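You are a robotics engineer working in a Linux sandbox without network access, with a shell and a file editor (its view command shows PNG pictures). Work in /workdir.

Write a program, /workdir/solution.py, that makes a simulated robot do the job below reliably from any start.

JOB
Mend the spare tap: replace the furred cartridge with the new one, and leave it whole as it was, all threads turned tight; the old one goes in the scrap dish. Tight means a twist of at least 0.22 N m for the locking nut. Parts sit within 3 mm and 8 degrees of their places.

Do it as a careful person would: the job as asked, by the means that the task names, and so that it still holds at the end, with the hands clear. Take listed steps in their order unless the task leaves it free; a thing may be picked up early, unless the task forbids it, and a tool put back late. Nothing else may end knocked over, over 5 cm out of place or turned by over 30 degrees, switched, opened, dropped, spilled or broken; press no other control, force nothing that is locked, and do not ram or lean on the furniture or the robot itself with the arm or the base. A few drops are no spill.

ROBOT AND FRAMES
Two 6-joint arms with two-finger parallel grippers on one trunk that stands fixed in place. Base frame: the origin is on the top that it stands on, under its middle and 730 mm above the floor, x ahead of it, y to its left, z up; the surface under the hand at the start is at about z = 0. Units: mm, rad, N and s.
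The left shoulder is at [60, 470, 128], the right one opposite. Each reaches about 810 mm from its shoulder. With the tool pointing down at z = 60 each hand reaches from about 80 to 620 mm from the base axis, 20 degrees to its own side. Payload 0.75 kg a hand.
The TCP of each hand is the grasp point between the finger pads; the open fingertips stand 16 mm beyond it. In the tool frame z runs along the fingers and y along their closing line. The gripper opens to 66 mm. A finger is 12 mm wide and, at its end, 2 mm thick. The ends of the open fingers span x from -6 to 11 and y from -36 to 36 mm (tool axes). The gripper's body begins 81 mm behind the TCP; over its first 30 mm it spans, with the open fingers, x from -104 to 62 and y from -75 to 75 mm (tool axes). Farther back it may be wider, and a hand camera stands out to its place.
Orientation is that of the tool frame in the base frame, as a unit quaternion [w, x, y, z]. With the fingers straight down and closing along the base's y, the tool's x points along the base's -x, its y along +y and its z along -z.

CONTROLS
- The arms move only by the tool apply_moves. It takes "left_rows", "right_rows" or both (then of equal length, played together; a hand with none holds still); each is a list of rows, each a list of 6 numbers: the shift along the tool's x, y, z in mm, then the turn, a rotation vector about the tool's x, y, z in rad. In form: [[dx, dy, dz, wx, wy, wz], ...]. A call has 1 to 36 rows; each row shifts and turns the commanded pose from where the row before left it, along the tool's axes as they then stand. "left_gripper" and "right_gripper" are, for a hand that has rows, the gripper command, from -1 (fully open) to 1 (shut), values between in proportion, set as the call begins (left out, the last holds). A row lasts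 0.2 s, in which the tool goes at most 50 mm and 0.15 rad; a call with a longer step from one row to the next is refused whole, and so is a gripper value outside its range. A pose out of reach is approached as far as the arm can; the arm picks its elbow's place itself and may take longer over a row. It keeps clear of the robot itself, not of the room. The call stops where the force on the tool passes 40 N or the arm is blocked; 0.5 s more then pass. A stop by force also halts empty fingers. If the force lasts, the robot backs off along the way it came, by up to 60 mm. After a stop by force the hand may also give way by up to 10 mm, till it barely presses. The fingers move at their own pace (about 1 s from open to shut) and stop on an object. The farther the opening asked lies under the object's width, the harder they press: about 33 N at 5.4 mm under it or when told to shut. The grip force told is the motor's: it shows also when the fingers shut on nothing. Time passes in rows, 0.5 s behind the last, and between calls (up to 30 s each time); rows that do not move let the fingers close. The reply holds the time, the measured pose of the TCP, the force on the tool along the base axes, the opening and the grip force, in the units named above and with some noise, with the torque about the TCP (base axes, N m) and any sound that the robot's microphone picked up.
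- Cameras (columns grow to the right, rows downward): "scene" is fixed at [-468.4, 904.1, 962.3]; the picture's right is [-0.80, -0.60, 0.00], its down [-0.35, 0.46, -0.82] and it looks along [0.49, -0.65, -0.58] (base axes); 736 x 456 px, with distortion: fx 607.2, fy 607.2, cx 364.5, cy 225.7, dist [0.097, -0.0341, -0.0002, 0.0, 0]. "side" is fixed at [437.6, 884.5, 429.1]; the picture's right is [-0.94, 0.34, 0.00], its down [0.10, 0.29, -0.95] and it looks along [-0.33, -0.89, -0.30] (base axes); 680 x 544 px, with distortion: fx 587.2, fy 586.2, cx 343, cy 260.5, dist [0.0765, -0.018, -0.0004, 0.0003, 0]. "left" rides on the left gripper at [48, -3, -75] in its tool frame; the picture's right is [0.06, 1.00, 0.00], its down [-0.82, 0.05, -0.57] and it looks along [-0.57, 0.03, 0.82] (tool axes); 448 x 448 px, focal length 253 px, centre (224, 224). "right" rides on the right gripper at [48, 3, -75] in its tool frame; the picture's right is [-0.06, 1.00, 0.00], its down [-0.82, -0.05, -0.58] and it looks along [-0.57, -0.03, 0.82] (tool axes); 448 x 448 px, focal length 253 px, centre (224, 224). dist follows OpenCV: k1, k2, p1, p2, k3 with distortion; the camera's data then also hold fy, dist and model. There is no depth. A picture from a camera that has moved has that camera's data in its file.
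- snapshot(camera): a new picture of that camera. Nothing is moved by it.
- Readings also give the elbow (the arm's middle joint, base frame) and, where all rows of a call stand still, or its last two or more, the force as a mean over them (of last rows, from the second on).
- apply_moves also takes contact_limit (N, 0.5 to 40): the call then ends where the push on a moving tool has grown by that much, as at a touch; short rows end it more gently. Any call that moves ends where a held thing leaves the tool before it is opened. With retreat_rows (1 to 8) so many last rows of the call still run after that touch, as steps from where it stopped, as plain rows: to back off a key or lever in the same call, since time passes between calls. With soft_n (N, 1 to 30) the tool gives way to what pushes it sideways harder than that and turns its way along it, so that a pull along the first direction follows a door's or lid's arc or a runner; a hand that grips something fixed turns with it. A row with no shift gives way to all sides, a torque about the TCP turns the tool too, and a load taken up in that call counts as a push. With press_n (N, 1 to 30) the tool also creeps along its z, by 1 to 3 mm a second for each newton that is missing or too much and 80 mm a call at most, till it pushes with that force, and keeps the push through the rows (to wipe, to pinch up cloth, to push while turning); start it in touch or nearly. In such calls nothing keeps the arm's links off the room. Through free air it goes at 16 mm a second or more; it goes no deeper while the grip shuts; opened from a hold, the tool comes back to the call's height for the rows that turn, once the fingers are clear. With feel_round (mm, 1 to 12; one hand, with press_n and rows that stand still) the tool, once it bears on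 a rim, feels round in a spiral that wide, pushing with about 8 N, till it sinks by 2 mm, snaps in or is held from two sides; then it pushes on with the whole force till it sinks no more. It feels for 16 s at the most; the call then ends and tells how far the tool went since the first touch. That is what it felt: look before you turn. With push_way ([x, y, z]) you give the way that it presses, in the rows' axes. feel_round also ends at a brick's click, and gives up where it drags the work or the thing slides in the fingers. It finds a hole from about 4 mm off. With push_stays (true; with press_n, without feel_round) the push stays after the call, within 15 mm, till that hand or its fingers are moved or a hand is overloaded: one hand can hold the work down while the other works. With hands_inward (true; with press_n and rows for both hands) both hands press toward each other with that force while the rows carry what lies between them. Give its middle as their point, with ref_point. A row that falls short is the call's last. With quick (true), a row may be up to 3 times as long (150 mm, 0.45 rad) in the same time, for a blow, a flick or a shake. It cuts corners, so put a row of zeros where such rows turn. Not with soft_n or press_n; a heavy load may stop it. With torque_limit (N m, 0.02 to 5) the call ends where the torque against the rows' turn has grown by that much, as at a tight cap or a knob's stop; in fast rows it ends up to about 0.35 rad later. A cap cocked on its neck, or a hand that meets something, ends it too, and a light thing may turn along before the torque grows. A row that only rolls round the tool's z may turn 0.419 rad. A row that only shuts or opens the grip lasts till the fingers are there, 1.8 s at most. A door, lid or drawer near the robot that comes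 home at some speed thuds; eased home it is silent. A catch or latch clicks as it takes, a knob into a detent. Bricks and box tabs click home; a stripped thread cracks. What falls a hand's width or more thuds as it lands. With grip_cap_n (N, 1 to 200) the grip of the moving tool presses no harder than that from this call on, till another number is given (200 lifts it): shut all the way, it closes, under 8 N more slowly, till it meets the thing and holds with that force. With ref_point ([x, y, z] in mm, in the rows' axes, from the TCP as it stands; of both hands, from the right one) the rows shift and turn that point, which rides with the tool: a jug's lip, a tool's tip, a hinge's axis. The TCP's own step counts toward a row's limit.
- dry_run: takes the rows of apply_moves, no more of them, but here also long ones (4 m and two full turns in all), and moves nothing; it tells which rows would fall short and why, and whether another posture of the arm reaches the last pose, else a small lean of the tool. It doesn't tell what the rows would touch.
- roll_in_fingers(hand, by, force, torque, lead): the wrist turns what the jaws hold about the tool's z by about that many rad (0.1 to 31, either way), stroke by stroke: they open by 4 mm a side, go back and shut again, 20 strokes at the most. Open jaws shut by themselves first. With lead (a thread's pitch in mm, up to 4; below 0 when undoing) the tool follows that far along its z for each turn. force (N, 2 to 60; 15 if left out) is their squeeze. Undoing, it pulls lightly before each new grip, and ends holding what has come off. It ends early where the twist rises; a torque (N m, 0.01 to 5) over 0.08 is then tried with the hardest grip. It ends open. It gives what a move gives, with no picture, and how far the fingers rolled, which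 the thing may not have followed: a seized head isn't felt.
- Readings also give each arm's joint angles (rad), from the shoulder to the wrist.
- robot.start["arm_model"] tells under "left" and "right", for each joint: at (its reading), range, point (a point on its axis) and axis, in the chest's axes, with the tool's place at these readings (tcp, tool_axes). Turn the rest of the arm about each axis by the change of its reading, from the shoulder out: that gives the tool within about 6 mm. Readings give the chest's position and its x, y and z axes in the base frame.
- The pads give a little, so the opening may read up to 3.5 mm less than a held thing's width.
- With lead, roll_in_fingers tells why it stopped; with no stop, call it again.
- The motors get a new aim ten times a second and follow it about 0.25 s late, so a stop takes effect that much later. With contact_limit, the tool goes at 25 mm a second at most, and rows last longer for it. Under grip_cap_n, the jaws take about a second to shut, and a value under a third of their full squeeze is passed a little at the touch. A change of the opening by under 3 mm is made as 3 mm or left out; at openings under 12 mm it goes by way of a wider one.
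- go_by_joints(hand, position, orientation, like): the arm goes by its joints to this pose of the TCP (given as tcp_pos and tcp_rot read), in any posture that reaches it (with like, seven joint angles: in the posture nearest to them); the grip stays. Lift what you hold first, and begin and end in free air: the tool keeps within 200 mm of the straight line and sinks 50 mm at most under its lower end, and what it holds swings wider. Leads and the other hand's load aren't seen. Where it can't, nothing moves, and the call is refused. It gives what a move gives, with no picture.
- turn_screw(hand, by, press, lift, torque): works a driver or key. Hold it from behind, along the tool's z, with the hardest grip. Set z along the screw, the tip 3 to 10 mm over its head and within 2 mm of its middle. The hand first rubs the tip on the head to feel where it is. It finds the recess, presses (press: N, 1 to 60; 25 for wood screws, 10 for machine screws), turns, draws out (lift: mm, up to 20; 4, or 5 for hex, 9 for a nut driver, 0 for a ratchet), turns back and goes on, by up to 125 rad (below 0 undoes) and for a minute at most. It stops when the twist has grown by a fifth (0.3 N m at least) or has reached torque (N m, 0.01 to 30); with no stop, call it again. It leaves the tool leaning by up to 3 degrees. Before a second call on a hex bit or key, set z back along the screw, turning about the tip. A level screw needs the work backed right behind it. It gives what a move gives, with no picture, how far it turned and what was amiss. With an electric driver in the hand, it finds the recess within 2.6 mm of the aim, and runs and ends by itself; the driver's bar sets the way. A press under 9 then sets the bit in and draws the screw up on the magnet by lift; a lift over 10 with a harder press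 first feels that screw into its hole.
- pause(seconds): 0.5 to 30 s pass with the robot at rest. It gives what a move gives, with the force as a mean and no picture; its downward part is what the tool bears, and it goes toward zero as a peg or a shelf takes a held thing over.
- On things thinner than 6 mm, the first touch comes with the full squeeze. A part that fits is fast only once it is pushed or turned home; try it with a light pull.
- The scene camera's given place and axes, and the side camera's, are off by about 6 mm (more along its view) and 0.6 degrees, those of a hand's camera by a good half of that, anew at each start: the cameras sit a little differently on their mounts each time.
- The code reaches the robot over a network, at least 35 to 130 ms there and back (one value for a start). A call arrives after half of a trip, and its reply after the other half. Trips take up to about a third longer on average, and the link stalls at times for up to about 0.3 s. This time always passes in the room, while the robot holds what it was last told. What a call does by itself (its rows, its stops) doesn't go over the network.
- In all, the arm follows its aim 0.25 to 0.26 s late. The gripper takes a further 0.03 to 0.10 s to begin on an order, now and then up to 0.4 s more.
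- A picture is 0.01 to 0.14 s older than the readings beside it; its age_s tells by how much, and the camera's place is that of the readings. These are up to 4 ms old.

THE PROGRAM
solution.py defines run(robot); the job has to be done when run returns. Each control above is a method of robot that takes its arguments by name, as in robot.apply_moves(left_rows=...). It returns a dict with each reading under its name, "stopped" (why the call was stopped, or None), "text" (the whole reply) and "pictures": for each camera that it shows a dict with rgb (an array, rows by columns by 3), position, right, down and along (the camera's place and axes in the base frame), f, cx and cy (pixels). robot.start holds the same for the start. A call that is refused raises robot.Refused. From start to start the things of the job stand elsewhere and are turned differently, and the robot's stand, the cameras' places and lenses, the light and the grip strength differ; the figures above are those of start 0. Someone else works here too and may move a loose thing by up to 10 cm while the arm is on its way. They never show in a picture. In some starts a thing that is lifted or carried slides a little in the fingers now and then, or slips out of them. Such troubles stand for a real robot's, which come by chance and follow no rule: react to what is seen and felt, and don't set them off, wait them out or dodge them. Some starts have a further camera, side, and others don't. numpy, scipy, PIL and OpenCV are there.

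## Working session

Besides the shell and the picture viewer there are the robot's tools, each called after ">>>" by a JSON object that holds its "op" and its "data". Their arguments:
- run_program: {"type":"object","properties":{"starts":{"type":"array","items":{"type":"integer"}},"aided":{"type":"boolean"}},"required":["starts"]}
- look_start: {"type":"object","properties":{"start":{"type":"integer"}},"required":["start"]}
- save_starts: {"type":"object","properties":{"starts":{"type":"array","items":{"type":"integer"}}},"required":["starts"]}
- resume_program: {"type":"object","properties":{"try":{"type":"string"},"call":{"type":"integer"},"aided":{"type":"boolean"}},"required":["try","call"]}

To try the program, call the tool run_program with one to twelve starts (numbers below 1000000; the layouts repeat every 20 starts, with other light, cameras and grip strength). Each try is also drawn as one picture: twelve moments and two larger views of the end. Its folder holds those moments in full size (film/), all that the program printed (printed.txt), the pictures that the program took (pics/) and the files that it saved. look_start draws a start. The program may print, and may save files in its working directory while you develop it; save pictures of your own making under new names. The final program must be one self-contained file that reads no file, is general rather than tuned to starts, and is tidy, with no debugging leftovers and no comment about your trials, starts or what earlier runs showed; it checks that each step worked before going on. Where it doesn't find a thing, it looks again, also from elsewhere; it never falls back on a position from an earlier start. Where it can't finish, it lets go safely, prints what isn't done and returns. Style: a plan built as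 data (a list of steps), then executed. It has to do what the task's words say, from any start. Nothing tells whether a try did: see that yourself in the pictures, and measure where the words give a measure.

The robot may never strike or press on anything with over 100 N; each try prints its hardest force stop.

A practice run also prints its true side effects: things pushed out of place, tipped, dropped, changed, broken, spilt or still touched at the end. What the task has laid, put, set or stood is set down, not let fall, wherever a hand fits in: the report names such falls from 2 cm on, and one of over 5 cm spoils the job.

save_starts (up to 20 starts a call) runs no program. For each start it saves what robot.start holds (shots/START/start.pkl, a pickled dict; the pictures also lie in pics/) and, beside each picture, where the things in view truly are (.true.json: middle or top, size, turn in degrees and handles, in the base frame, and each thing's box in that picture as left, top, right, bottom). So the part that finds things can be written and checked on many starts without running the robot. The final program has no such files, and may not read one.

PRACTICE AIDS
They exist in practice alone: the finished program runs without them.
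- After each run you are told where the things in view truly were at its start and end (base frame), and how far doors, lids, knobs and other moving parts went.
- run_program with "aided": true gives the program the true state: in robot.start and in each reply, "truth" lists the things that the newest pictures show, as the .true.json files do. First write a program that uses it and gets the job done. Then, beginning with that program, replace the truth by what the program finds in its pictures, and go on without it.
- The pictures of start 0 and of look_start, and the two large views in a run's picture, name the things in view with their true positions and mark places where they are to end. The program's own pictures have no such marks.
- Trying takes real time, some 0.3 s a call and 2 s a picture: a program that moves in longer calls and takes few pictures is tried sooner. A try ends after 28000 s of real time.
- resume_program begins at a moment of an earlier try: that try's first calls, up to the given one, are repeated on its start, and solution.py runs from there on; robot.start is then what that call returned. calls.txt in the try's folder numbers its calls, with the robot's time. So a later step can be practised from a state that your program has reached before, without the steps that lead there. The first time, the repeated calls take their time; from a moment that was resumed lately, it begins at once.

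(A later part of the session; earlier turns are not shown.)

```bash
cd /workdir; mkdir -p v; cat > mont.py <<'E'
import sys,cv2,numpy as np
def mont(ims,cols,out,size=None):
    if size is None: size=(max(i.shape[1] for i in ims),max(i.shape[0] for i in ims))
    w,h=size
    rows=(len(ims)+cols-1)//cols
    M=np.zeros((rows*h,cols*w,3),np.uint8)
    for k,i in enumerate(ims):
        s=min(w/i.shape[1],h/i.shape[0])
        if abs(s-1)>1e-6: i=cv2.resize(i,None,fx=s,fy=s,interpolation=cv2.INTER_CUBIC if s>1 else cv2.INTER_AREA)
        i=i[:h,:w]
        M[k//cols*h:k//cols*h+i.shape[0],k%cols*w:k%cols*w+i.shape[1]]=i
    cv2.imwrite(out,M)
if __name__=='__main__':
    out=sys.argv[1]; cols=int(sys.argv[2]); 
    fs=sys.argv[3:]; size=None
    if 'x' in fs[0] and fs[0].replace('x','').isdigit():
        size=tuple(map(int,fs[0].split('x'))); fs=fs[1:]
    ims=[]
    for f in fs:
        i=cv2.imread(f); cv2.putText(i,'/'.join(f.split('/')[-3:])[-34:],(3,14),0,0.45,(0,255,255),1); ims.append(i)
    mont(ims,cols,out,size)
E
python3 mont.py v/a.png 3 640x400 shots/{1,2,3,5,8,9,10,11,19}/pics/000_scene.png
python3 mont.py v/b.png 3 640x500 shots/{1,2,3,5,10,19}/pics/000_side.png
```

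```text
(no output)
```

View /workdir/v/a.png

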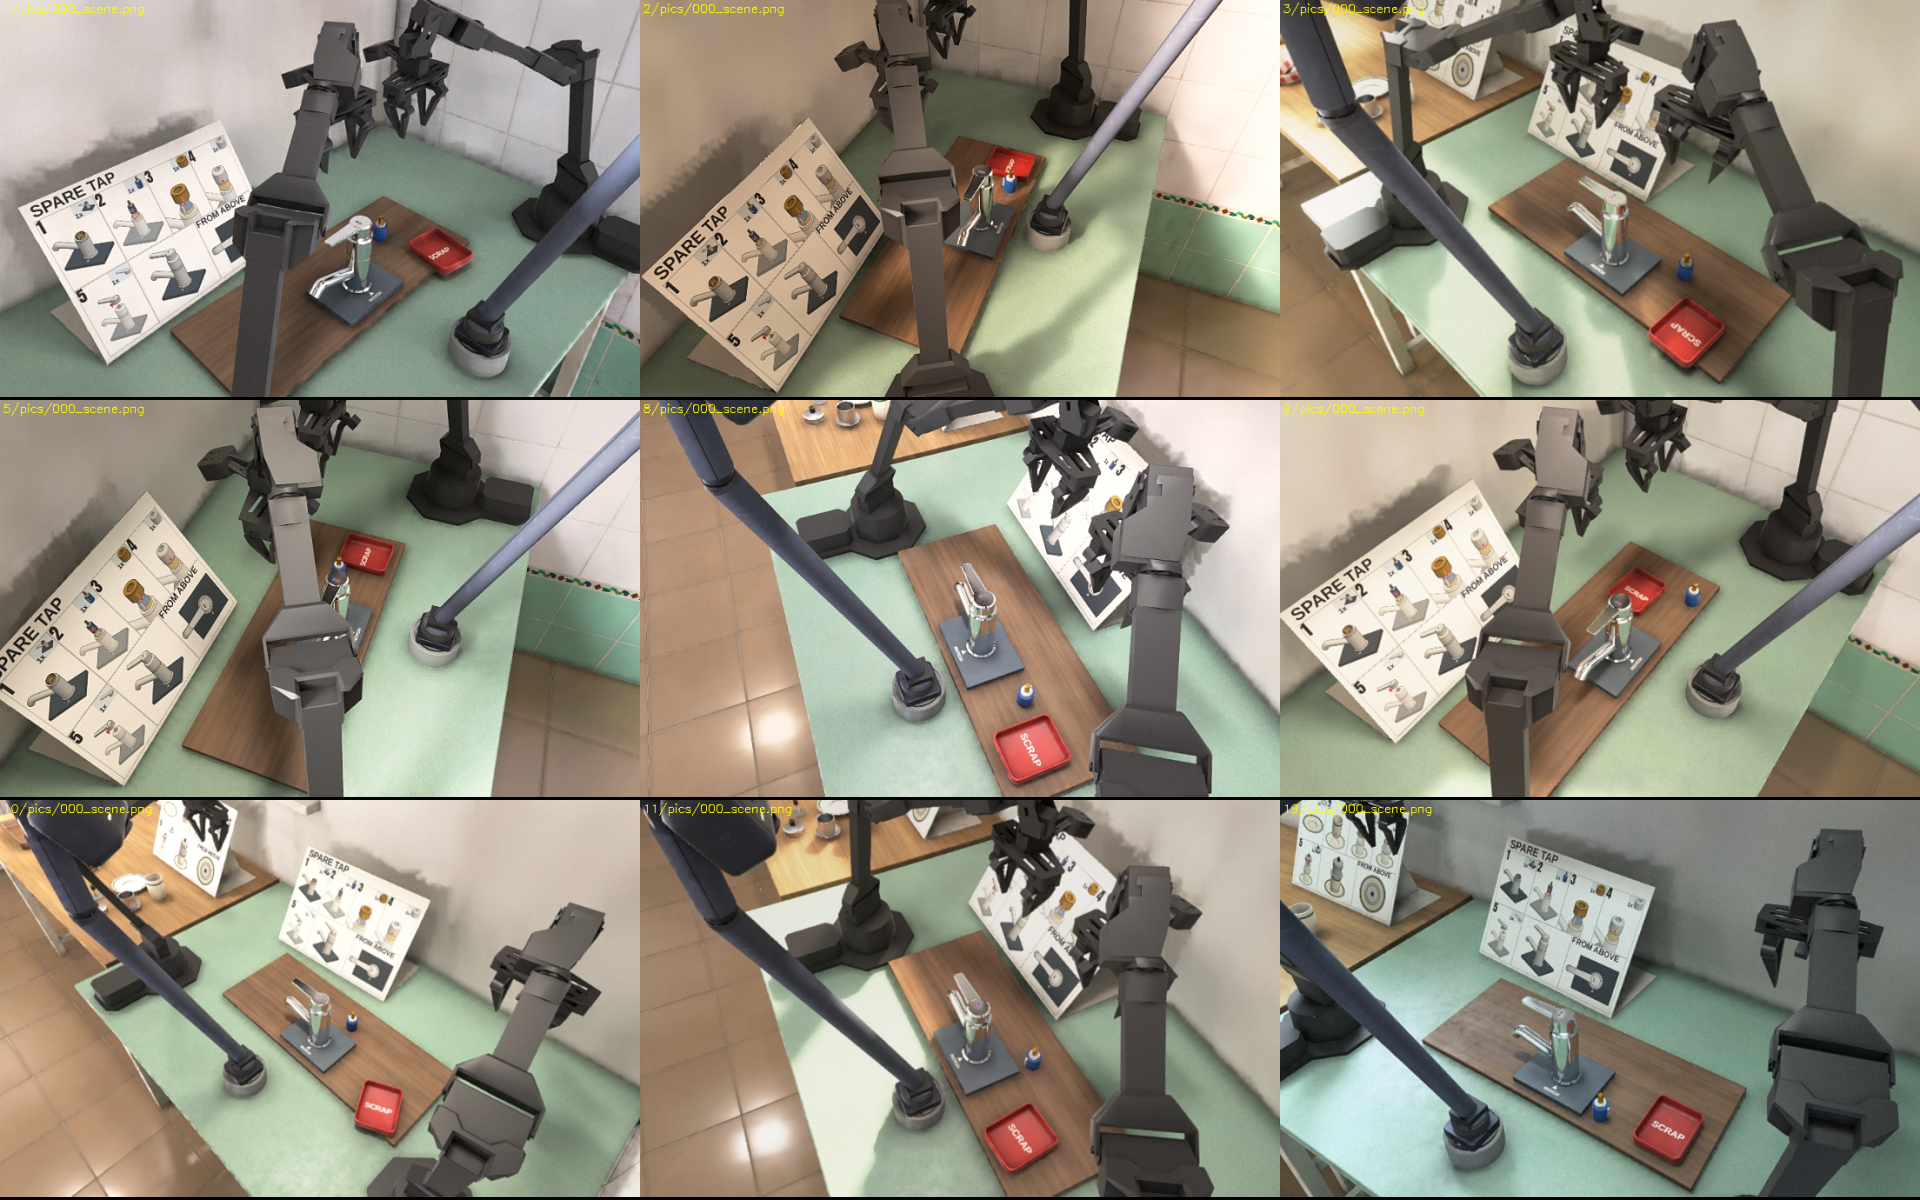

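View /workdir/v/b.png

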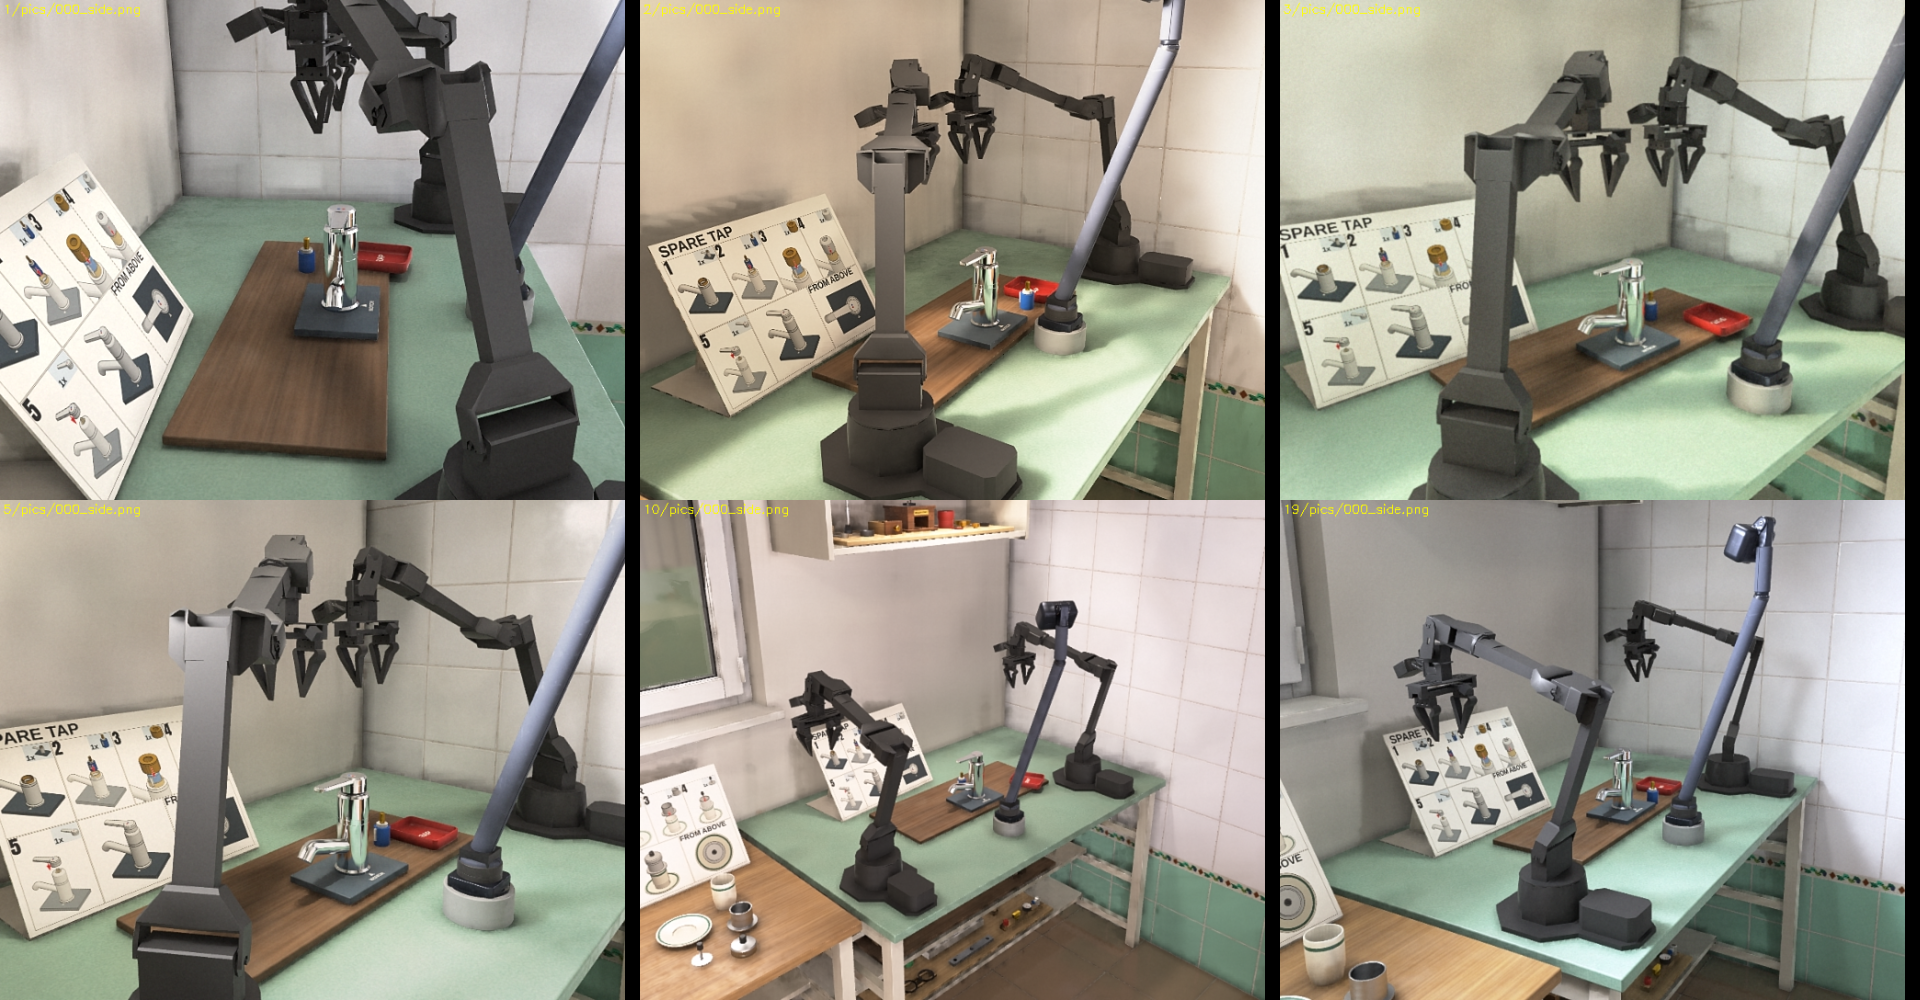

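```bash
cd /workdir; cat > solution.py <<'E'
import numpy as np, os, sys
from scipy.spatial.transform import Rotation as Rot
def R_of(q): return Rot.from_quat([q[1],q[2],q[3],q[0]]).as_matrix()
DOWN=np.diag([-1.,1,-1])
def Rz(a): return Rot.from_rotvec([0,0,a]).as_matrix()
def Ry(a): return Rot.from_rotvec([0,a,0]).as_matrix()
class Arm:
    def __init__(s,robot,h):
        s.r=robot; s.h=h; s.last=robot.start
        s.p=np.array(robot.start[h+'_tcp_pos'],float); s.R=R_of(robot.start[h+'_tcp_rot'])
    def go(s,p,R,step=25,**k):
        p=np.array(p,float)
        rv=Rot.from_matrix(s.R.T@R).as_rotvec()
        n=int(max(1,np.ceil(np.linalg.norm(p-s.p)/step),np.ceil(np.linalg.norm(rv)/0.12)))
        rows=[];Rc=s.R
        for i in range(n):
            rows.append(list(Rc.T@(p-s.p)/n)+list(rv/n)); Rc=Rc@Rot.from_rotvec(rv/n).as_matrix()
        rows+=[[0]*6]*2
        o=s.r.apply_moves(**{s.h+'_rows':rows},**k)
        s.p=p;s.R=R;s.last=o
        print('cmd',p,'err',np.round(np.array(o[s.h+'_tcp_pos'])-p,1),np.round(np.degrees(Rot.from_matrix(R_of(o[s.h+'_tcp_rot'])@R.T).as_rotvec()),1),o['stopped'],o[s.h+'_ft_force'],list(o['pictures']),o[s.h+'_joint angles'])
        return o
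def run(robot):
    print(os.getcwd(), os.listdir('.'), os.path.exists('/workdir/mont.py'), dir(robot))
    L=Arm(robot,'left');R=Arm(robot,'right')
    o=L.go([330,130,300],Ry(-0.3)@DOWN); print(o['text']); o=robot.snapshot(camera='left'); print(o['text'], o.keys())
    L.go([330,300,300],Ry(-0.3)@DOWN); robot.snapshot(camera='left')
    L.go([310,240,260],Ry(-0.4)@DOWN); robot.snapshot(camera='left')
    L.go([250,400,320],DOWN)
    R.go([145,45,260],DOWN); robot.snapshot(camera='right')
    R.go([145,45,215],DOWN); robot.snapshot(camera='right')
    R.go([145,45,260],DOWN)
    R.go([145,45,260],Rz(np.pi/2)@DOWN); robot.snapshot(camera='right')
    R.go([145,45,215],Rz(np.pi/2)@DOWN); robot.snapshot(camera='right')
    R.go([145,-30,215],Rz(np.pi/2)@DOWN); robot.snapshot(camera='right')
    R.go([201,-84,200],DOWN); robot.snapshot(camera='right')
    R.go([201,-84,110],DOWN); robot.snapshot(camera='right')
    R.go([201,-84,70],DOWN); robot.snapshot(camera='right')
    R.go([201,-84,200],DOWN)
E
```

```text
(no output)
```

>>> {"op": "run_program", "data": {"starts": [0], "aided": true}}

```text
start 0: the program ran to its end; ended at 31 s after 25 calls; force stops 0; side effects: none; picture: runs/002_start0/film.png
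truly, at the start (base frame, mm): new cartridge middle [201.0, -84.0, 46.0], turned -9.0 degrees; dome cover middle [145.0, 45.0, 140.0], turned -90.0 degrees; tap lever middle [145.0, 79.0, 173.0], turned -90.0 degrees; scrap dish top [110.0, -175.0, 19.0], turned -8.0 degrees; tap body middle [145.0, 71.0, 73.0], turned -90.0 degrees; tap board middle [195.0, 55.0, 8.0], turned -90.0 degrees; spare tap leaflet middle [462.0, 232.0, 133.0], turned -92.0 degrees; scrap dish middle [110.0, -175.0, 26.0], turned -8.0 degrees
truly, at the end (base frame, mm): new cartridge middle [201.0, -84.0, 46.0], turned -9.0 degrees; dome cover middle [145.0, 45.0, 140.0], turned -90.0 degrees; tap lever middle [145.0, 79.0, 173.0], turned -90.0 degrees; scrap dish top [110.0, -175.0, 19.0], turned -8.0 degrees; scrap dish middle [110.0, -175.0, 26.0], turned -8.0 degrees; tap body middle [145.0, 71.0, 73.0], turned -90.0 degrees; tap board middle [195.0, 55.0, 8.0], turned -90.0 degrees; spare tap leaflet middle [462.0, 232.0, 133.0], turned -92.0 degrees
_moment: [0.22, 0.24, 0.08]
left_finger_gap: 66.0
left_grip_force: 0.1
left_joint angles: [1.018, 0.194, 0.0, 1.126, -0.246, 1.676, 0.965]
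left_elbow: [121.1, 371.0, 410.9]
right_tcp_pos: [259.0, -130.7, 324.9]
right_tcp_rot: [-0.003, 0.0, 1.0, -0.004]
right_ft_force: [1.1, 0.3, 0.3]
right_mean force: [-0.07, 0.35, 0.4]
right_moment: [-0.02, -0.04, -0.04]
right_finger_gap: 66.0
right_grip_force: 0.0
right_joint angles: [1.04, 0.201, 0.0, 0.979, 0.0, 1.972, 1.038]
right_elbow: [120.1, -368.0, 410.1]
left joints allow a turn about the tool's z of: [4.014, -2.094]
chest position: [0.2, 0.1, 128.0]
chest axes: [[1.0, 0.0, 0.0], [0.0, 1.0, 0.0], [0.0, 0.0, 1.0]]
taken dict_keys(['stopped', 'text', 'taken', 'truth', 'pictures'])
cmd [330. 300. 300.] err [ 0.1 -1.3 -3.3] [-0.1  0.9  0.1] None [7.5, -8.2, 8.5] [] [0.674, -0.265, 0.0, 1.649, -0.175, 1.531, 0.66]
cmd [310. 240. 260.] err [-1.9  1.5  7.2] [-1.  -0.4  0.4] None [1.1, -0.9, 7.0] [] [0.927, -0.253, 0.0, 1.766, -0.318, 1.374, 0.958]
cmd [250. 400. 320.] err [ 0.6  1.1 -5.7] [-0.6  0.7  0. ] None [0.0, -0.9, -8.6] [] [0.332, -0.466, 0.0, 1.728, 0.016, 1.888, 0.335]
cmd [145.  45. 260.] err [ 15.9 -24.3  11.9] [ 0.5 -0.5  0. ] None [-0.9, -3.3, 1.7] [] [1.37, 0.764, 0.0, 0.211, -0.007, 2.157, 1.367]
cmd [145.  45. 215.] err [ 16.4 -21.5  -6.4] [-1.9 -0.1  0. ] None [4.9, 25.2, 8.0] [] [1.372, 0.595, 0.0, 0.757, -0.007, 1.822, 1.37]
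cmd [145.  45. 260.] err [ 15.3 -24.7  10.1] [ 0.1 -0.5 -0.1] None [-2.2, -11.1, -4.4] [] [1.372, 0.735, 0.0, 0.278, -0.007, 2.126, 1.368]
cmd [145.  45. 260.] err [ 15.4 -24.3  10.1] [ 0.1 -0.4  0. ] None [-1.5, -5.6, -1.5] [] [1.372, 0.757, 0.0, 0.232, -0.009, 2.149, -0.204]
cmd [145.  45. 215.] err [ 16.1 -22.2  -7.2] [-1.9 -0.1  0.2] None [5.1, 25.9, 8.4] [] [1.372, 0.588, 0.0, 0.771, -0.009, 1.813, -0.202]
cmd [145. -30. 215.] err [ 14.9 -21.2  -0.6] [-1.4 -0.1  0.2] None [2.6, 16.9, 5.6] [] [1.34, 0.264, 0.0, 1.269, -0.007, 1.635, -0.236]
cmd [201. -84. 200.] err [ 14.5 -21.8   1.2] [-1.3  0.2  0.5] None [6.0, 13.9, 3.1] [] [1.169, 0.138, 0.0, 1.485, -0.003, 1.538, 1.159]
cmd [201. -84. 110.] err [ 14.7 -23.4  12.5] [ 0.3 -0.5  0.3] None [0.8, 0.9, 4.7] [] [1.168, 0.162, 0.0, 1.723, -0.003, 1.248, 1.161]
cmd [201. -84.  70.] err [ 14.6 -24.3  12.7] [ 0.5 -0.5  0.3] None [1.0, 2.1, 4.8] [] [1.166, 0.206, 0.0, 1.801, -0.003, 1.124, 1.162]
cmd [201. -84. 200.] err [ 14.9 -22.7  -3.6] [-1.4  0.3  0.3] None [-0.3, -0.3, -7.0] [] [1.168, 0.141, 0.0, 1.497, -0.003, 1.529, 1.161]
```

```bash
cd /workdir; ls -R runs/002_start0; head -c 2500 runs/002_start0/printed.txt; cat runs/002_start0/calls.txt | cut -c1-200 | head -8
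```

```text
runs/002_start0:
calls.txt
film
film.png
pics
printed.txt
solution.py

runs/002_start0/film:
00_0s.png
01_6s.png
02_6s.png
03_11s.png
04_11s.png
05_18s.png
06_18s.png
07_25s.png
08_25s.png
09_31s.png
10_31s.png
11_31s.png

runs/002_start0/pics:
000_left.json
000_left.png
000_right.json
000_right.png
000_scene.json
000_scene.png
000_side.json
000_side.png
002_left.json
002_left.png
004_left.json
004_left.png
007_left.json
007_left.png
011_right.json
011_right.png
013_right.json
013_right.png
017_right.json
017_right.png
019_right.json
019_right.png
021_right.json
021_right.png
024_right.json
024_right.png
026_right.json
026_right.png
028_right.json
028_right.png
/workdir/runs/002_start0 ['.link', 'solution.py', 'printed.txt', 'pics'] True ['Refused', '__class__', '__delattr__', '__dict__', '__dir__', '__doc__', '__eq__', '__firstlineno__', '__format__', '__ge__', '__getattr__', '__getattribute__', '__getstate__', '__gt__', '__hash__', '__init__', '__init_subclass__', '__le__', '__lt__', '__module__', '__ne__', '__new__', '__reduce__', '__reduce_ex__', '__repr__', '__setattr__', '__sizeof__', '__static_attributes__', '__str__', '__subclasshook__', '__weakref__', '_answer', '_n', 'start']
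cmd [330. 130. 300.] err [-0.3 -4.2 -6.4] [ 0.7  1.  -0.2] None [9.4, -15.4, 9.6] [] [1.018, 0.194, 0.0, 1.126, -0.246, 1.676, 0.965]
time: 1.6
left_tcp_pos: [329.7, 125.8, 293.6]
left_tcp_rot: [0.141, 0.003, 0.99, 0.006]
left_ft_force: [9.4, -15.4, 9.6]
left_mean force: [8.14, -14.98, 8.9]
left_moment: [0.22, 0.24, 0.08]
left_finger_gap: 66.0
left_grip_force: 0.1
left_joint angles: [1.018, 0.194, 0.0, 1.126, -0.246, 1.676, 0.965]
left_elbow: [121.1, 371.0, 410.9]
right_tcp_pos: [259.0, -130.7, 324.9]
right_tcp_rot: [-0.003, 0.0, 1.0, -0.004]
right_ft_force: [1.1, 0.3, 0.3]
right_mean force: [-0.07, 0.35, 0.4]
right_moment: [-0.02, -0.04, -0.04]
right_finger_gap: 66.0
right_grip_force: 0.0
right_joint angles: [1.04, 0.201, 0.0, 0.979, 0.0, 1.972, 1.038]
right_elbow: [120.1, -368.0, 410.1]
left joints allow a turn about the tool's z of: [4.014, -2.094]
chest position: [0.2, 0.1, 128.0]
chest axes: [[1.0, 0.0, 0.0], [0.0, 1.0, 0.0], [0.0, 0.0, 1.0]]
taken dict_keys(['stopped', 'text', 'taken', 'truth', 'pictures'])
cmd [330. 300. 300.] err [ 0.1 -1.3 -3.3] [-0.1  0.9  0.1] None [7.5, -8.2, 8.5] [] [0.674, -0.265, 0.0, 1.649, -0.175, 1.531, 0.66]
cmd [310. 240. 260.] err [-1.9  1.5  7.2] [-1.  -0.4  0.4] None [1.1, -0.9, 7.0] [] [0.927, -0.253, 0.0, 1.766, -0.318, 1.374, 0.958]
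cmd [250. 400. 320.] err [ 0.6  1.1 -5.7] [-0.6  0.7  0. ] None [0.0, -0.9, -8.6] [] [0.332, -0.466, 0.0, 1.728, 0.016, 1.888, 0.335]
cmd [145.  45. 260.] err [ 15.9 -24.3  11.9] [ 0.5 -0.5  0. ] None [-0.9, -3.3, 1.7] [] [1.37, 0.764, 0.0, 0.211, -0.007, 2.157, 1.367]
cmd [145.  45. 215.] err [ 16.4 -21.5  -6.4] [-1.9 -0.1  0. ] None [4.9, 25.2, 8.0] [] [1.372, 0.595, 0.0, 0.757, -0.007, 1.822, 1.37]
cmd [145.  45. 260.] err [ 15.3 -24.7  10.1] [ 0.1 -0.5 -0.1] None [-2.2, -11.1, -4.4] [] [1.372, 0.735, 0.0, 0.278, -0.007, 2.126, 1.368]
cmd [145.  45. 260.] err [ 15.4 -24.3  10.1] [ 0.1 -0.4  0. ] None [-1.5, -5.6, -1.5] [] [1.372, 0.757, 0.0, 0.232, -0.009, 21 1.6 s apply_moves
2 1.7 s snapshot
3 4.2 s apply_moves
4 4.3 s snapshot
5 5.9 s apply_moves
6 6.0 s snapshot
7 8.7 s apply_moves
8 11.1 s apply_moves
```

```bash
cd /workdir; P=runs/002_start0/pics; python3 - <<'E'
import cv2
from mont import mont
P='runs/002_start0/pics/'
mont([cv2.rotate(cv2.imread(P+f),cv2.ROTATE_180) for f in ['002_left.png','004_left.png']],2,'v/a.png',(950,950))
E
python3 mont.py v/b.png 4 $P/0{11,13,17,19,21,24,26,28}_right.png
```

```text
(no output)
```

View /workdir/v/a.png

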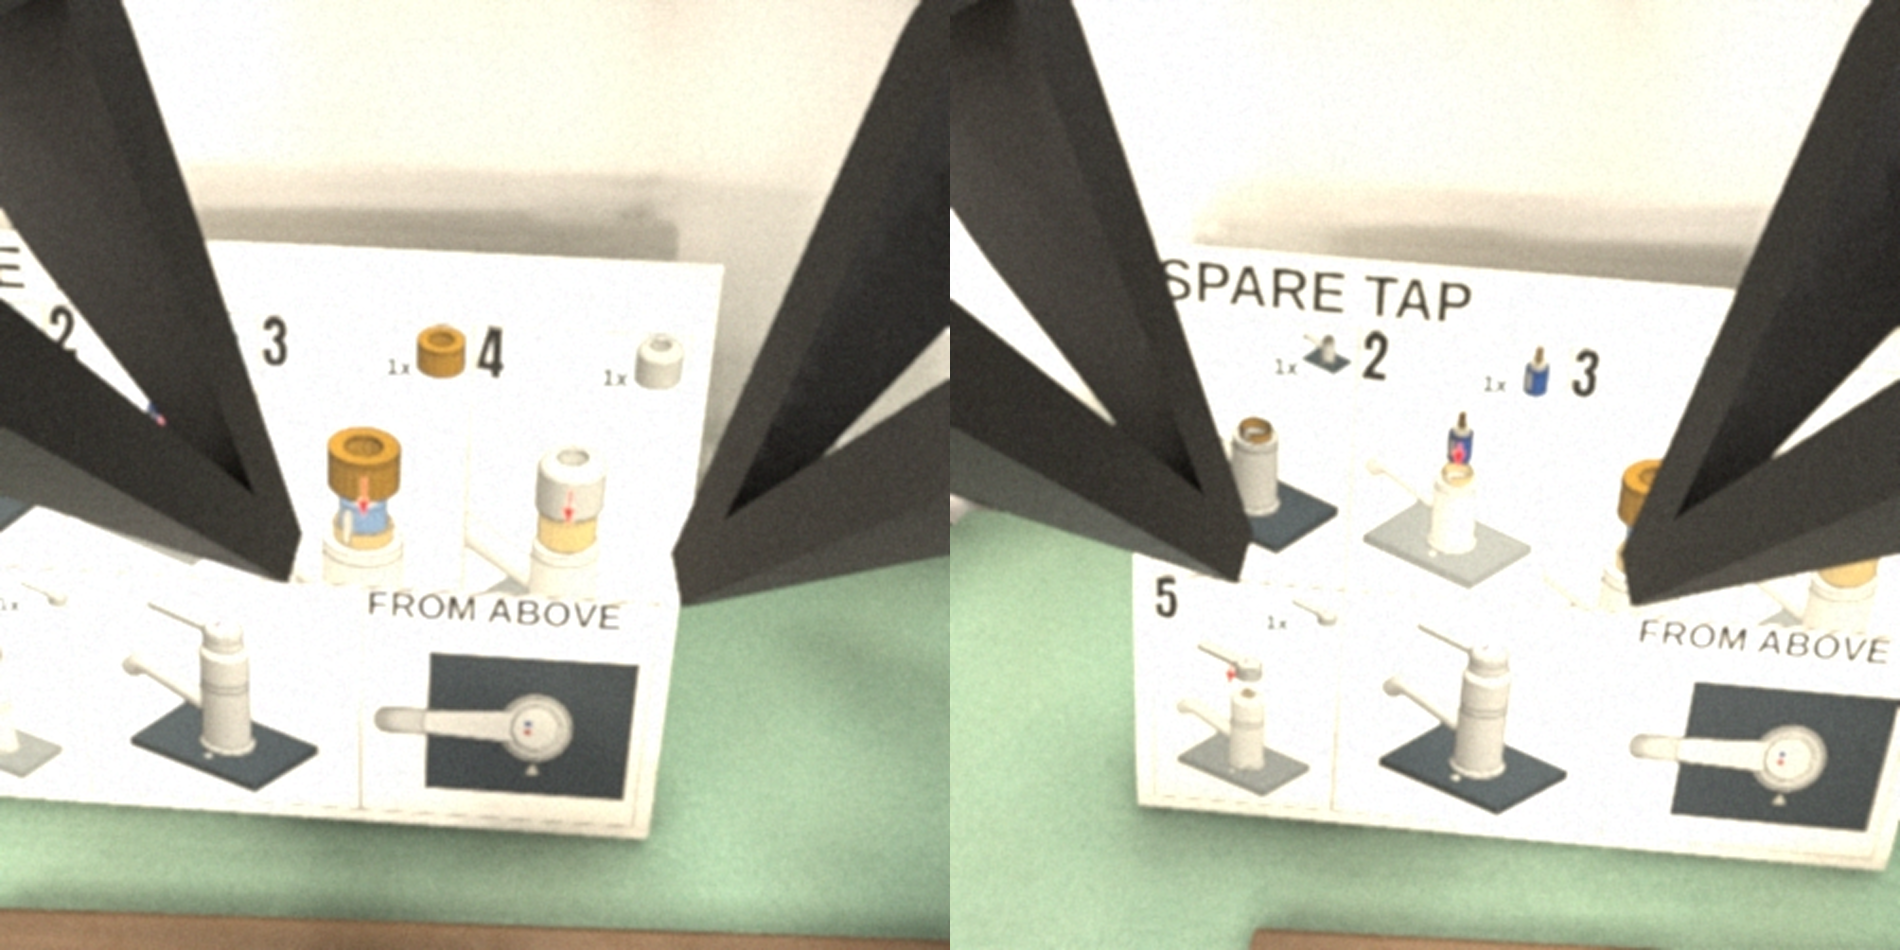

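View /workdir/v/b.png

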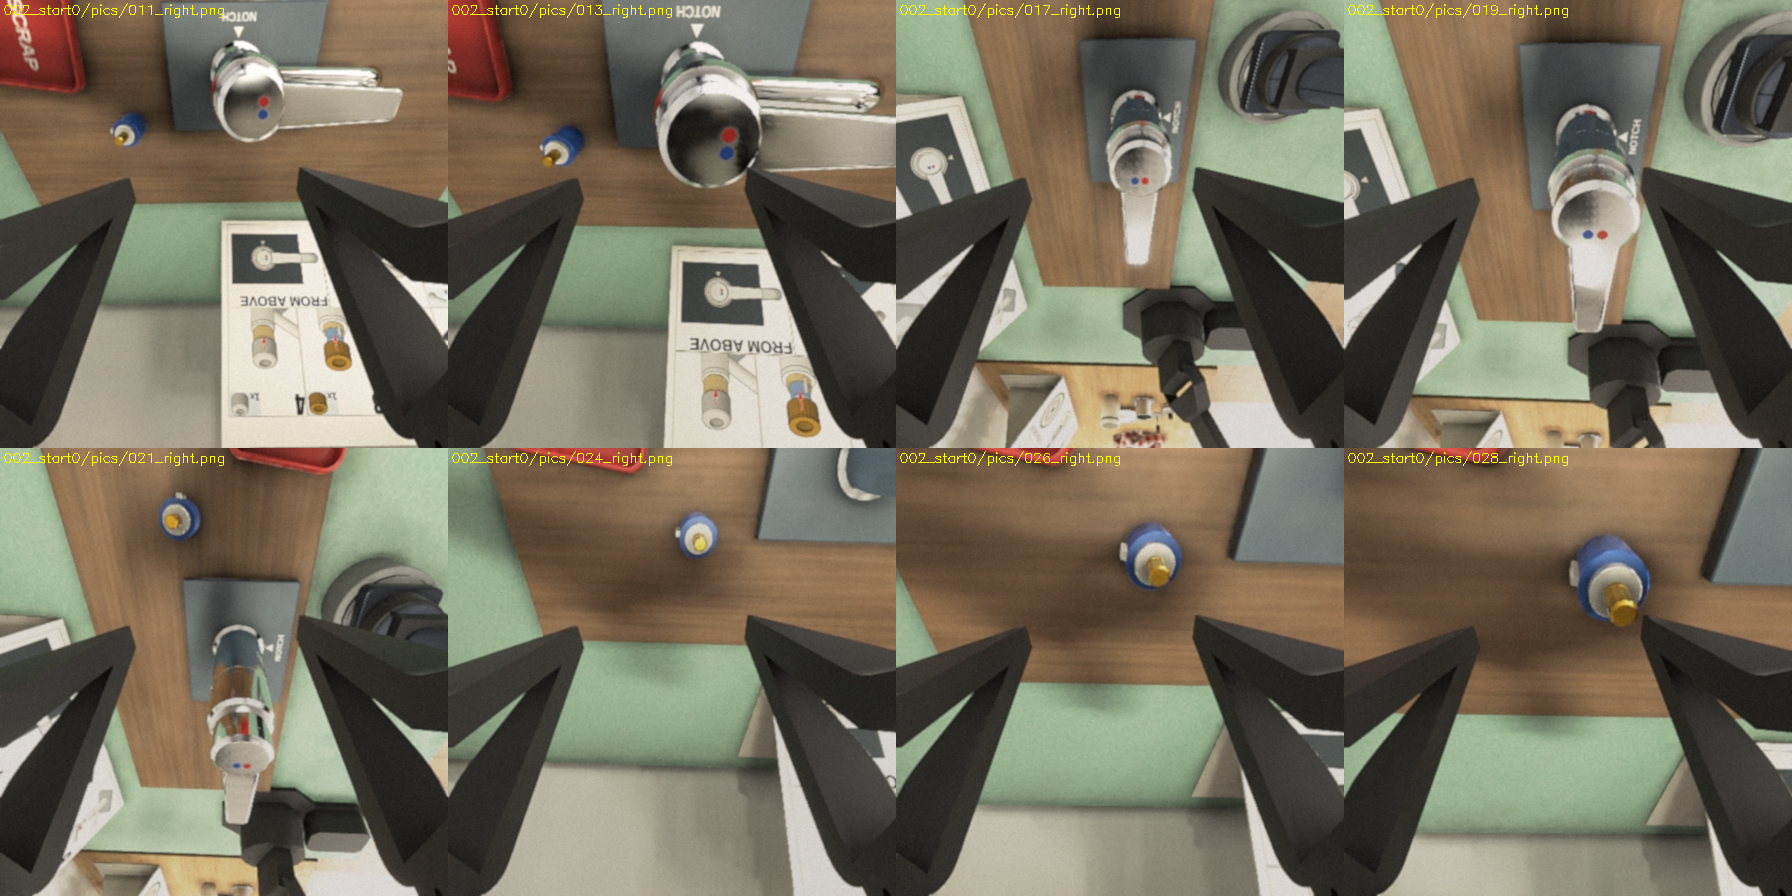

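```bash
cd /workdir; cat > lib0.py <<'E'
import numpy as np, pickle
from scipy.spatial.transform import Rotation as Rot
def R_of(q): return Rot.from_quat([q[1],q[2],q[3],q[0]]).as_matrix()
def q_of(R):
    q=Rot.from_matrix(R).as_quat(); return [q[3],q[0],q[1],q[2]]
DOWN=np.diag([-1.,1,-1])
def expm(v): return Rot.from_rotvec(v).as_matrix()
def logm(R): return Rot.from_matrix(R).as_rotvec()
def Rz(a): return expm([0,0,a])
def Ry(a): return expm([0,a,0])
def Rx(a): return expm([a,0,0])
J6=[0,1,3,4,5,6]
class Kin:
    def __init__(s,m):
        s.at=np.array(m['at'])[J6]; s.pt=np.array(m['point'])[J6]+[0,0,128]; s.ax=np.array(m['axis'])[J6]
        s.ax/=np.linalg.norm(s.ax,axis=1)[:,None]
        s.rng=np.array(m['range'])[J6]
        s.p0=np.array(m['tcp'])+[0,0,128]; u,_,v=np.linalg.svd(np.array(m['tool_axes']).T); s.R0=u@v
    def fk(s,q,jac=False):
        R=np.eye(3);t=np.zeros(3);A=[];P=[]
        for j in range(6):
            a=R@s.ax[j];p=R@s.pt[j]+t;A.append(a);P.append(p)
            M=expm(a*(q[j]-s.at[j])); R=M@R; t=M@(t-p)+p
        p=R@s.p0+t; Rt=R@s.R0
        if not jac: return p,Rt
        A=np.array(A);P=np.array(P)
        return p,Rt,np.vstack([np.cross(A,p-P).T,A.T])
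    def ik(s,p,R,q):
        q=np.array(q,float)
        for i in range(60):
            pp,RR,J=s.fk(q,True)
            e=np.r_[p-pp,logm(R@RR.T)*200]; J[3:]*=200
            if np.linalg.norm(e)<1e-3: break
            d=np.linalg.solve(J.T@J+1.0*np.eye(6),J.T@e); d*=min(1,0.3/np.abs(d).max())
            q=np.clip(q+d,s.rng[:,0],s.rng[:,1])
        return q,np.linalg.norm(e)
E
cat > solution.py <<'E'
import sys; sys.path.insert(0,'/workdir')
from lib0 import *
np.set_printoptions(precision=1,suppress=True,linewidth=200)
LOG=[]
class Arm:
    def __init__(s,robot,h):
        s.r=robot; s.h=h; s.last=robot.start; s.k=Kin(robot.start['arm_model'][h])
        s.p=np.array(robot.start[h+'_tcp_pos'],float); s.R=R_of(robot.start[h+'_tcp_rot'])
    def rep(s,o,tag=''):
        s.last=o; h=s.h
        q=np.array(o[h+'_joint angles'])[J6]; pm=np.array(o[h+'_tcp_pos']); Rm=R_of(o[h+'_tcp_rot'])
        qm,_=s.k.ik(pm,Rm,q); qc,_=s.k.ik(s.p,s.R,q)
        print(tag,'t',o['time'],'cmd',s.p,'meas',pm,'eq',(qc-qm)*1000,'fk',(qm-q)*1000,'F',o[h+'_ft_force'],o['stopped'] or '')
        LOG.append((tag,s.p,s.R,{k:v for k,v in o.items() if k!='pictures'}))
    def go(s,p,R,step=25,hold=0,**k):
        p=np.array(p,float)
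        rv=Rot.from_matrix(s.R.T@R).as_rotvec()
        n=int(max(1,np.ceil(np.linalg.norm(p-s.p)/step),np.ceil(np.linalg.norm(rv)/0.12)))
        rows=[];Rc=s.R
        for i in range(n):
            rows.append(list(Rc.T@(p-s.p)/n)+list(rv/n)); Rc=Rc@Rot.from_rotvec(rv/n).as_matrix()
        rows+=[[0]*6]*hold
        o=s.r.apply_moves(**{s.h+'_rows':rows},**k)
        s.p=p;s.R=R; s.rep(o)
        return o
def run(robot):
    L=Arm(robot,'left')
    o=robot.dry_run(left_rows=[[0,0,10,0,0,0],[0,0,-400,0,0,0]]); print(o)
    L.go(L.p,L.R)
    o=robot.go_by_joints(hand='left',position=[200,150,230],orientation=q_of(DOWN)); print(o['text']); L.p=np.array([200,150,230.]);L.R=DOWN; L.rep(o,'gbj')
    L.go(L.p,L.R)
    L.rep(robot.pause(seconds=1),'pause');L.rep(robot.pause(seconds=5),'pause')
    for d in ([0,0,3],[0,0,-3],[0,3,0],[0,-3,0],[3,0,0],[-3,0,0]):
        print(d)
        for i in range(9): L.go(L.p+d,DOWN)
    L.rep(robot.pause(seconds=1),'pause');L.rep(robot.pause(seconds=5),'pause')
    pickle.dump(LOG,open('log.pkl','wb'))
E
```

```text
(no output)
```

>>> {"op": "run_program", "data": {"starts": [0]}}

```text
start 0: the program ran to its end; ended at 63 s after 62 calls; force stops 0; side effects: none; picture: runs/003_start0/film.png
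truly, at the start (base frame, mm): new cartridge middle [201.0, -84.0, 46.0], turned -9.0 degrees; dome cover middle [145.0, 45.0, 140.0], turned -90.0 degrees; tap lever middle [145.0, 79.0, 173.0], turned -90.0 degrees; scrap dish top [110.0, -175.0, 19.0], turned -8.0 degrees; tap body middle [145.0, 71.0, 73.0], turned -90.0 degrees; tap board middle [195.0, 55.0, 8.0], turned -90.0 degrees; spare tap leaflet middle [462.0, 232.0, 133.0], turned -92.0 degrees; scrap dish middle [110.0, -175.0, 26.0], turned -8.0 degrees
truly, at the end (base frame, mm): new cartridge middle [201.0, -84.0, 46.0], turned -9.0 degrees; dome cover middle [145.0, 45.0, 140.0], turned -90.0 degrees; tap lever middle [145.0, 79.0, 173.0], turned -90.0 degrees; scrap dish top [110.0, -175.0, 19.0], turned -8.0 degrees; tap body middle [145.0, 71.0, 73.0], turned -90.0 degrees; tap board middle [195.0, 55.0, 8.0], turned -90.0 degrees; spare tap leaflet middle [462.0, 232.0, 133.0], turned -92.0 degrees; scrap dish middle [110.0, -175.0, 26.0], turned -8.0 degrees
 -0.4] fk [ 0.6 -0.1 -0.6  1.   0.9 -0.2] F [-5.8, 10.3, -7.5] 
 t 44.8 cmd [215. 150. 230.] meas [212.8 151.5 223.9] eq [ -3.6  -1.4 -18.8  -0.2   6.7  -1.6] fk [-0.8  0.2  0.6  0.9  0.3 -1.5] F [-6.3, 10.2, -7.0] 
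 t 45.6 cmd [218. 150. 230.] meas [215.7 151.4 224.6] eq [ -4.   -1.4 -16.3  -0.1   4.4  -4. ] fk [ 1.   1.7 -1.   0.8  1.5  0.3] F [-6.4, 9.6, -5.8] 
 t 46.4 cmd [221. 150. 230.] meas [218.5 150.9 224.2] eq [ -4.6  -1.4 -17.7  -0.9   7.5  -4.6] fk [-0.9  0.1  1.   1.6 -0.7  0.4] F [-6.1, 10.0, -7.2] 
 t 47.2 cmd [224. 150. 230.] meas [221.3 151.1 224.3] eq [ -4.9  -0.5 -18.5  -0.8   7.3  -2.8] fk [ 0.9 -1.3  0.4  1.5  0.3 -0.8] F [-5.6, 10.2, -7.6] 
 t 48.1 cmd [227. 150. 230.] meas [224.4 151.  224.5] eq [ -4.7  -0.8 -17.4  -0.7   6.6  -2.7] fk [ 0.4  0.7  0.7  1.4 -2.  -1.4] F [-6.0, 10.9, -6.3] 
[-3, 0, 0]
 t 48.9 cmd [224. 150. 230.] meas [224.3 150.6 224.6] eq [  1.9  -6.5 -10.3  -0.8   5.1   1.9] fk [-0.9 -0.3  1.2  1.4 -1.5  0.4] F [-2.4, 5.9, -3.5] 
 t 49.7 cmd [221. 150. 230.] meas [221.9 149.5 225. ] eq [  2.1 -10.6  -4.   -0.8   3.    2.1] fk [-0.6 -0.7  0.3  1.5 -0.2  0.7] F [0.8, -1.5, 2.2] 
 t 50.5 cmd [218. 150. 230.] meas [219.7 148.7 224. ] eq [  2.7 -15.4  -1.6  -0.    3.6   0.7] fk [-0.7 -0.4  1.3  0.7 -1.7  0.6] F [5.0, -7.2, 5.3] 
 t 51.4 cmd [215. 150. 230.] meas [217.5 148.1 223.6] eq [  3.1 -20.7   3.4   1.6   0.4   3. ] fk [ 1.5  0.6 -2.5 -0.9  0.7  0.8] F [4.6, -6.9, 4.7] 
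 t 52.2 cmd [212. 150. 230.] meas [215.  147.7 222.4] eq [  4.5 -24.5   3.7   0.6   1.    4.5] fk [-1.3 -0.  -0.8  0.1 -0.8 -0. ] F [5.6, -9.2, 5.1] 
 t 53.0 cmd [209. 150. 230.] meas [211.8 147.8 220.6] eq [  3.9 -28.1   2.    1.2   0.2   3.8] fk [-0.  -0.6 -1.  -0.5 -0.7  1.3] F [6.0, -11.0, 6.4] 
 t 53.9 cmd [206. 150. 230.] meas [209.3 147.2 219.9] eq [  4.2 -31.9   4.    1.8   0.1   2.1] fk [ 0.4 -1.  -0.1 -1.1 -1.4  1.7] F [7.4, -11.3, 4.5] 
 t 54.7 cmd [203. 150. 230.] meas [205.9 147.7 219.8] eq [  5.  -30.3   1.6  -0.2   0.1   3. ] fk [-1.6 -1.7  2.   0.9 -2.  -0.3] F [6.5, -11.8, 5.5] 
 t 55.5 cmd [200. 150. 230.] meas [202.4 147.9 219.7] eq [  3.7 -30.2   1.    0.3  -1.2   3.6] fk [ 0.6  1.2 -1.7  0.3 -1.4 -0.2] F [5.7, -12.8, 5.0] 
pause t 57.3 cmd [200. 150. 230.] meas [202.1 148.1 219.5] eq [  3.1 -29.2  -0.8   0.3  -0.4   3.1] fk [ 0.1  0.2 -0.8  0.4 -0.2  0.4] F [6.3, -11.1, 4.2] 
pause t 62.9 cmd [200. 150. 230.] meas [201.4 149.  219.4] eq [  2.3 -25.6  -5.5   0.3   0.7   4.3] fk [ 0.9 -1.4  1.9  0.4 -1.3 -0.8] F [3.6, -7.8, 2.4]
```

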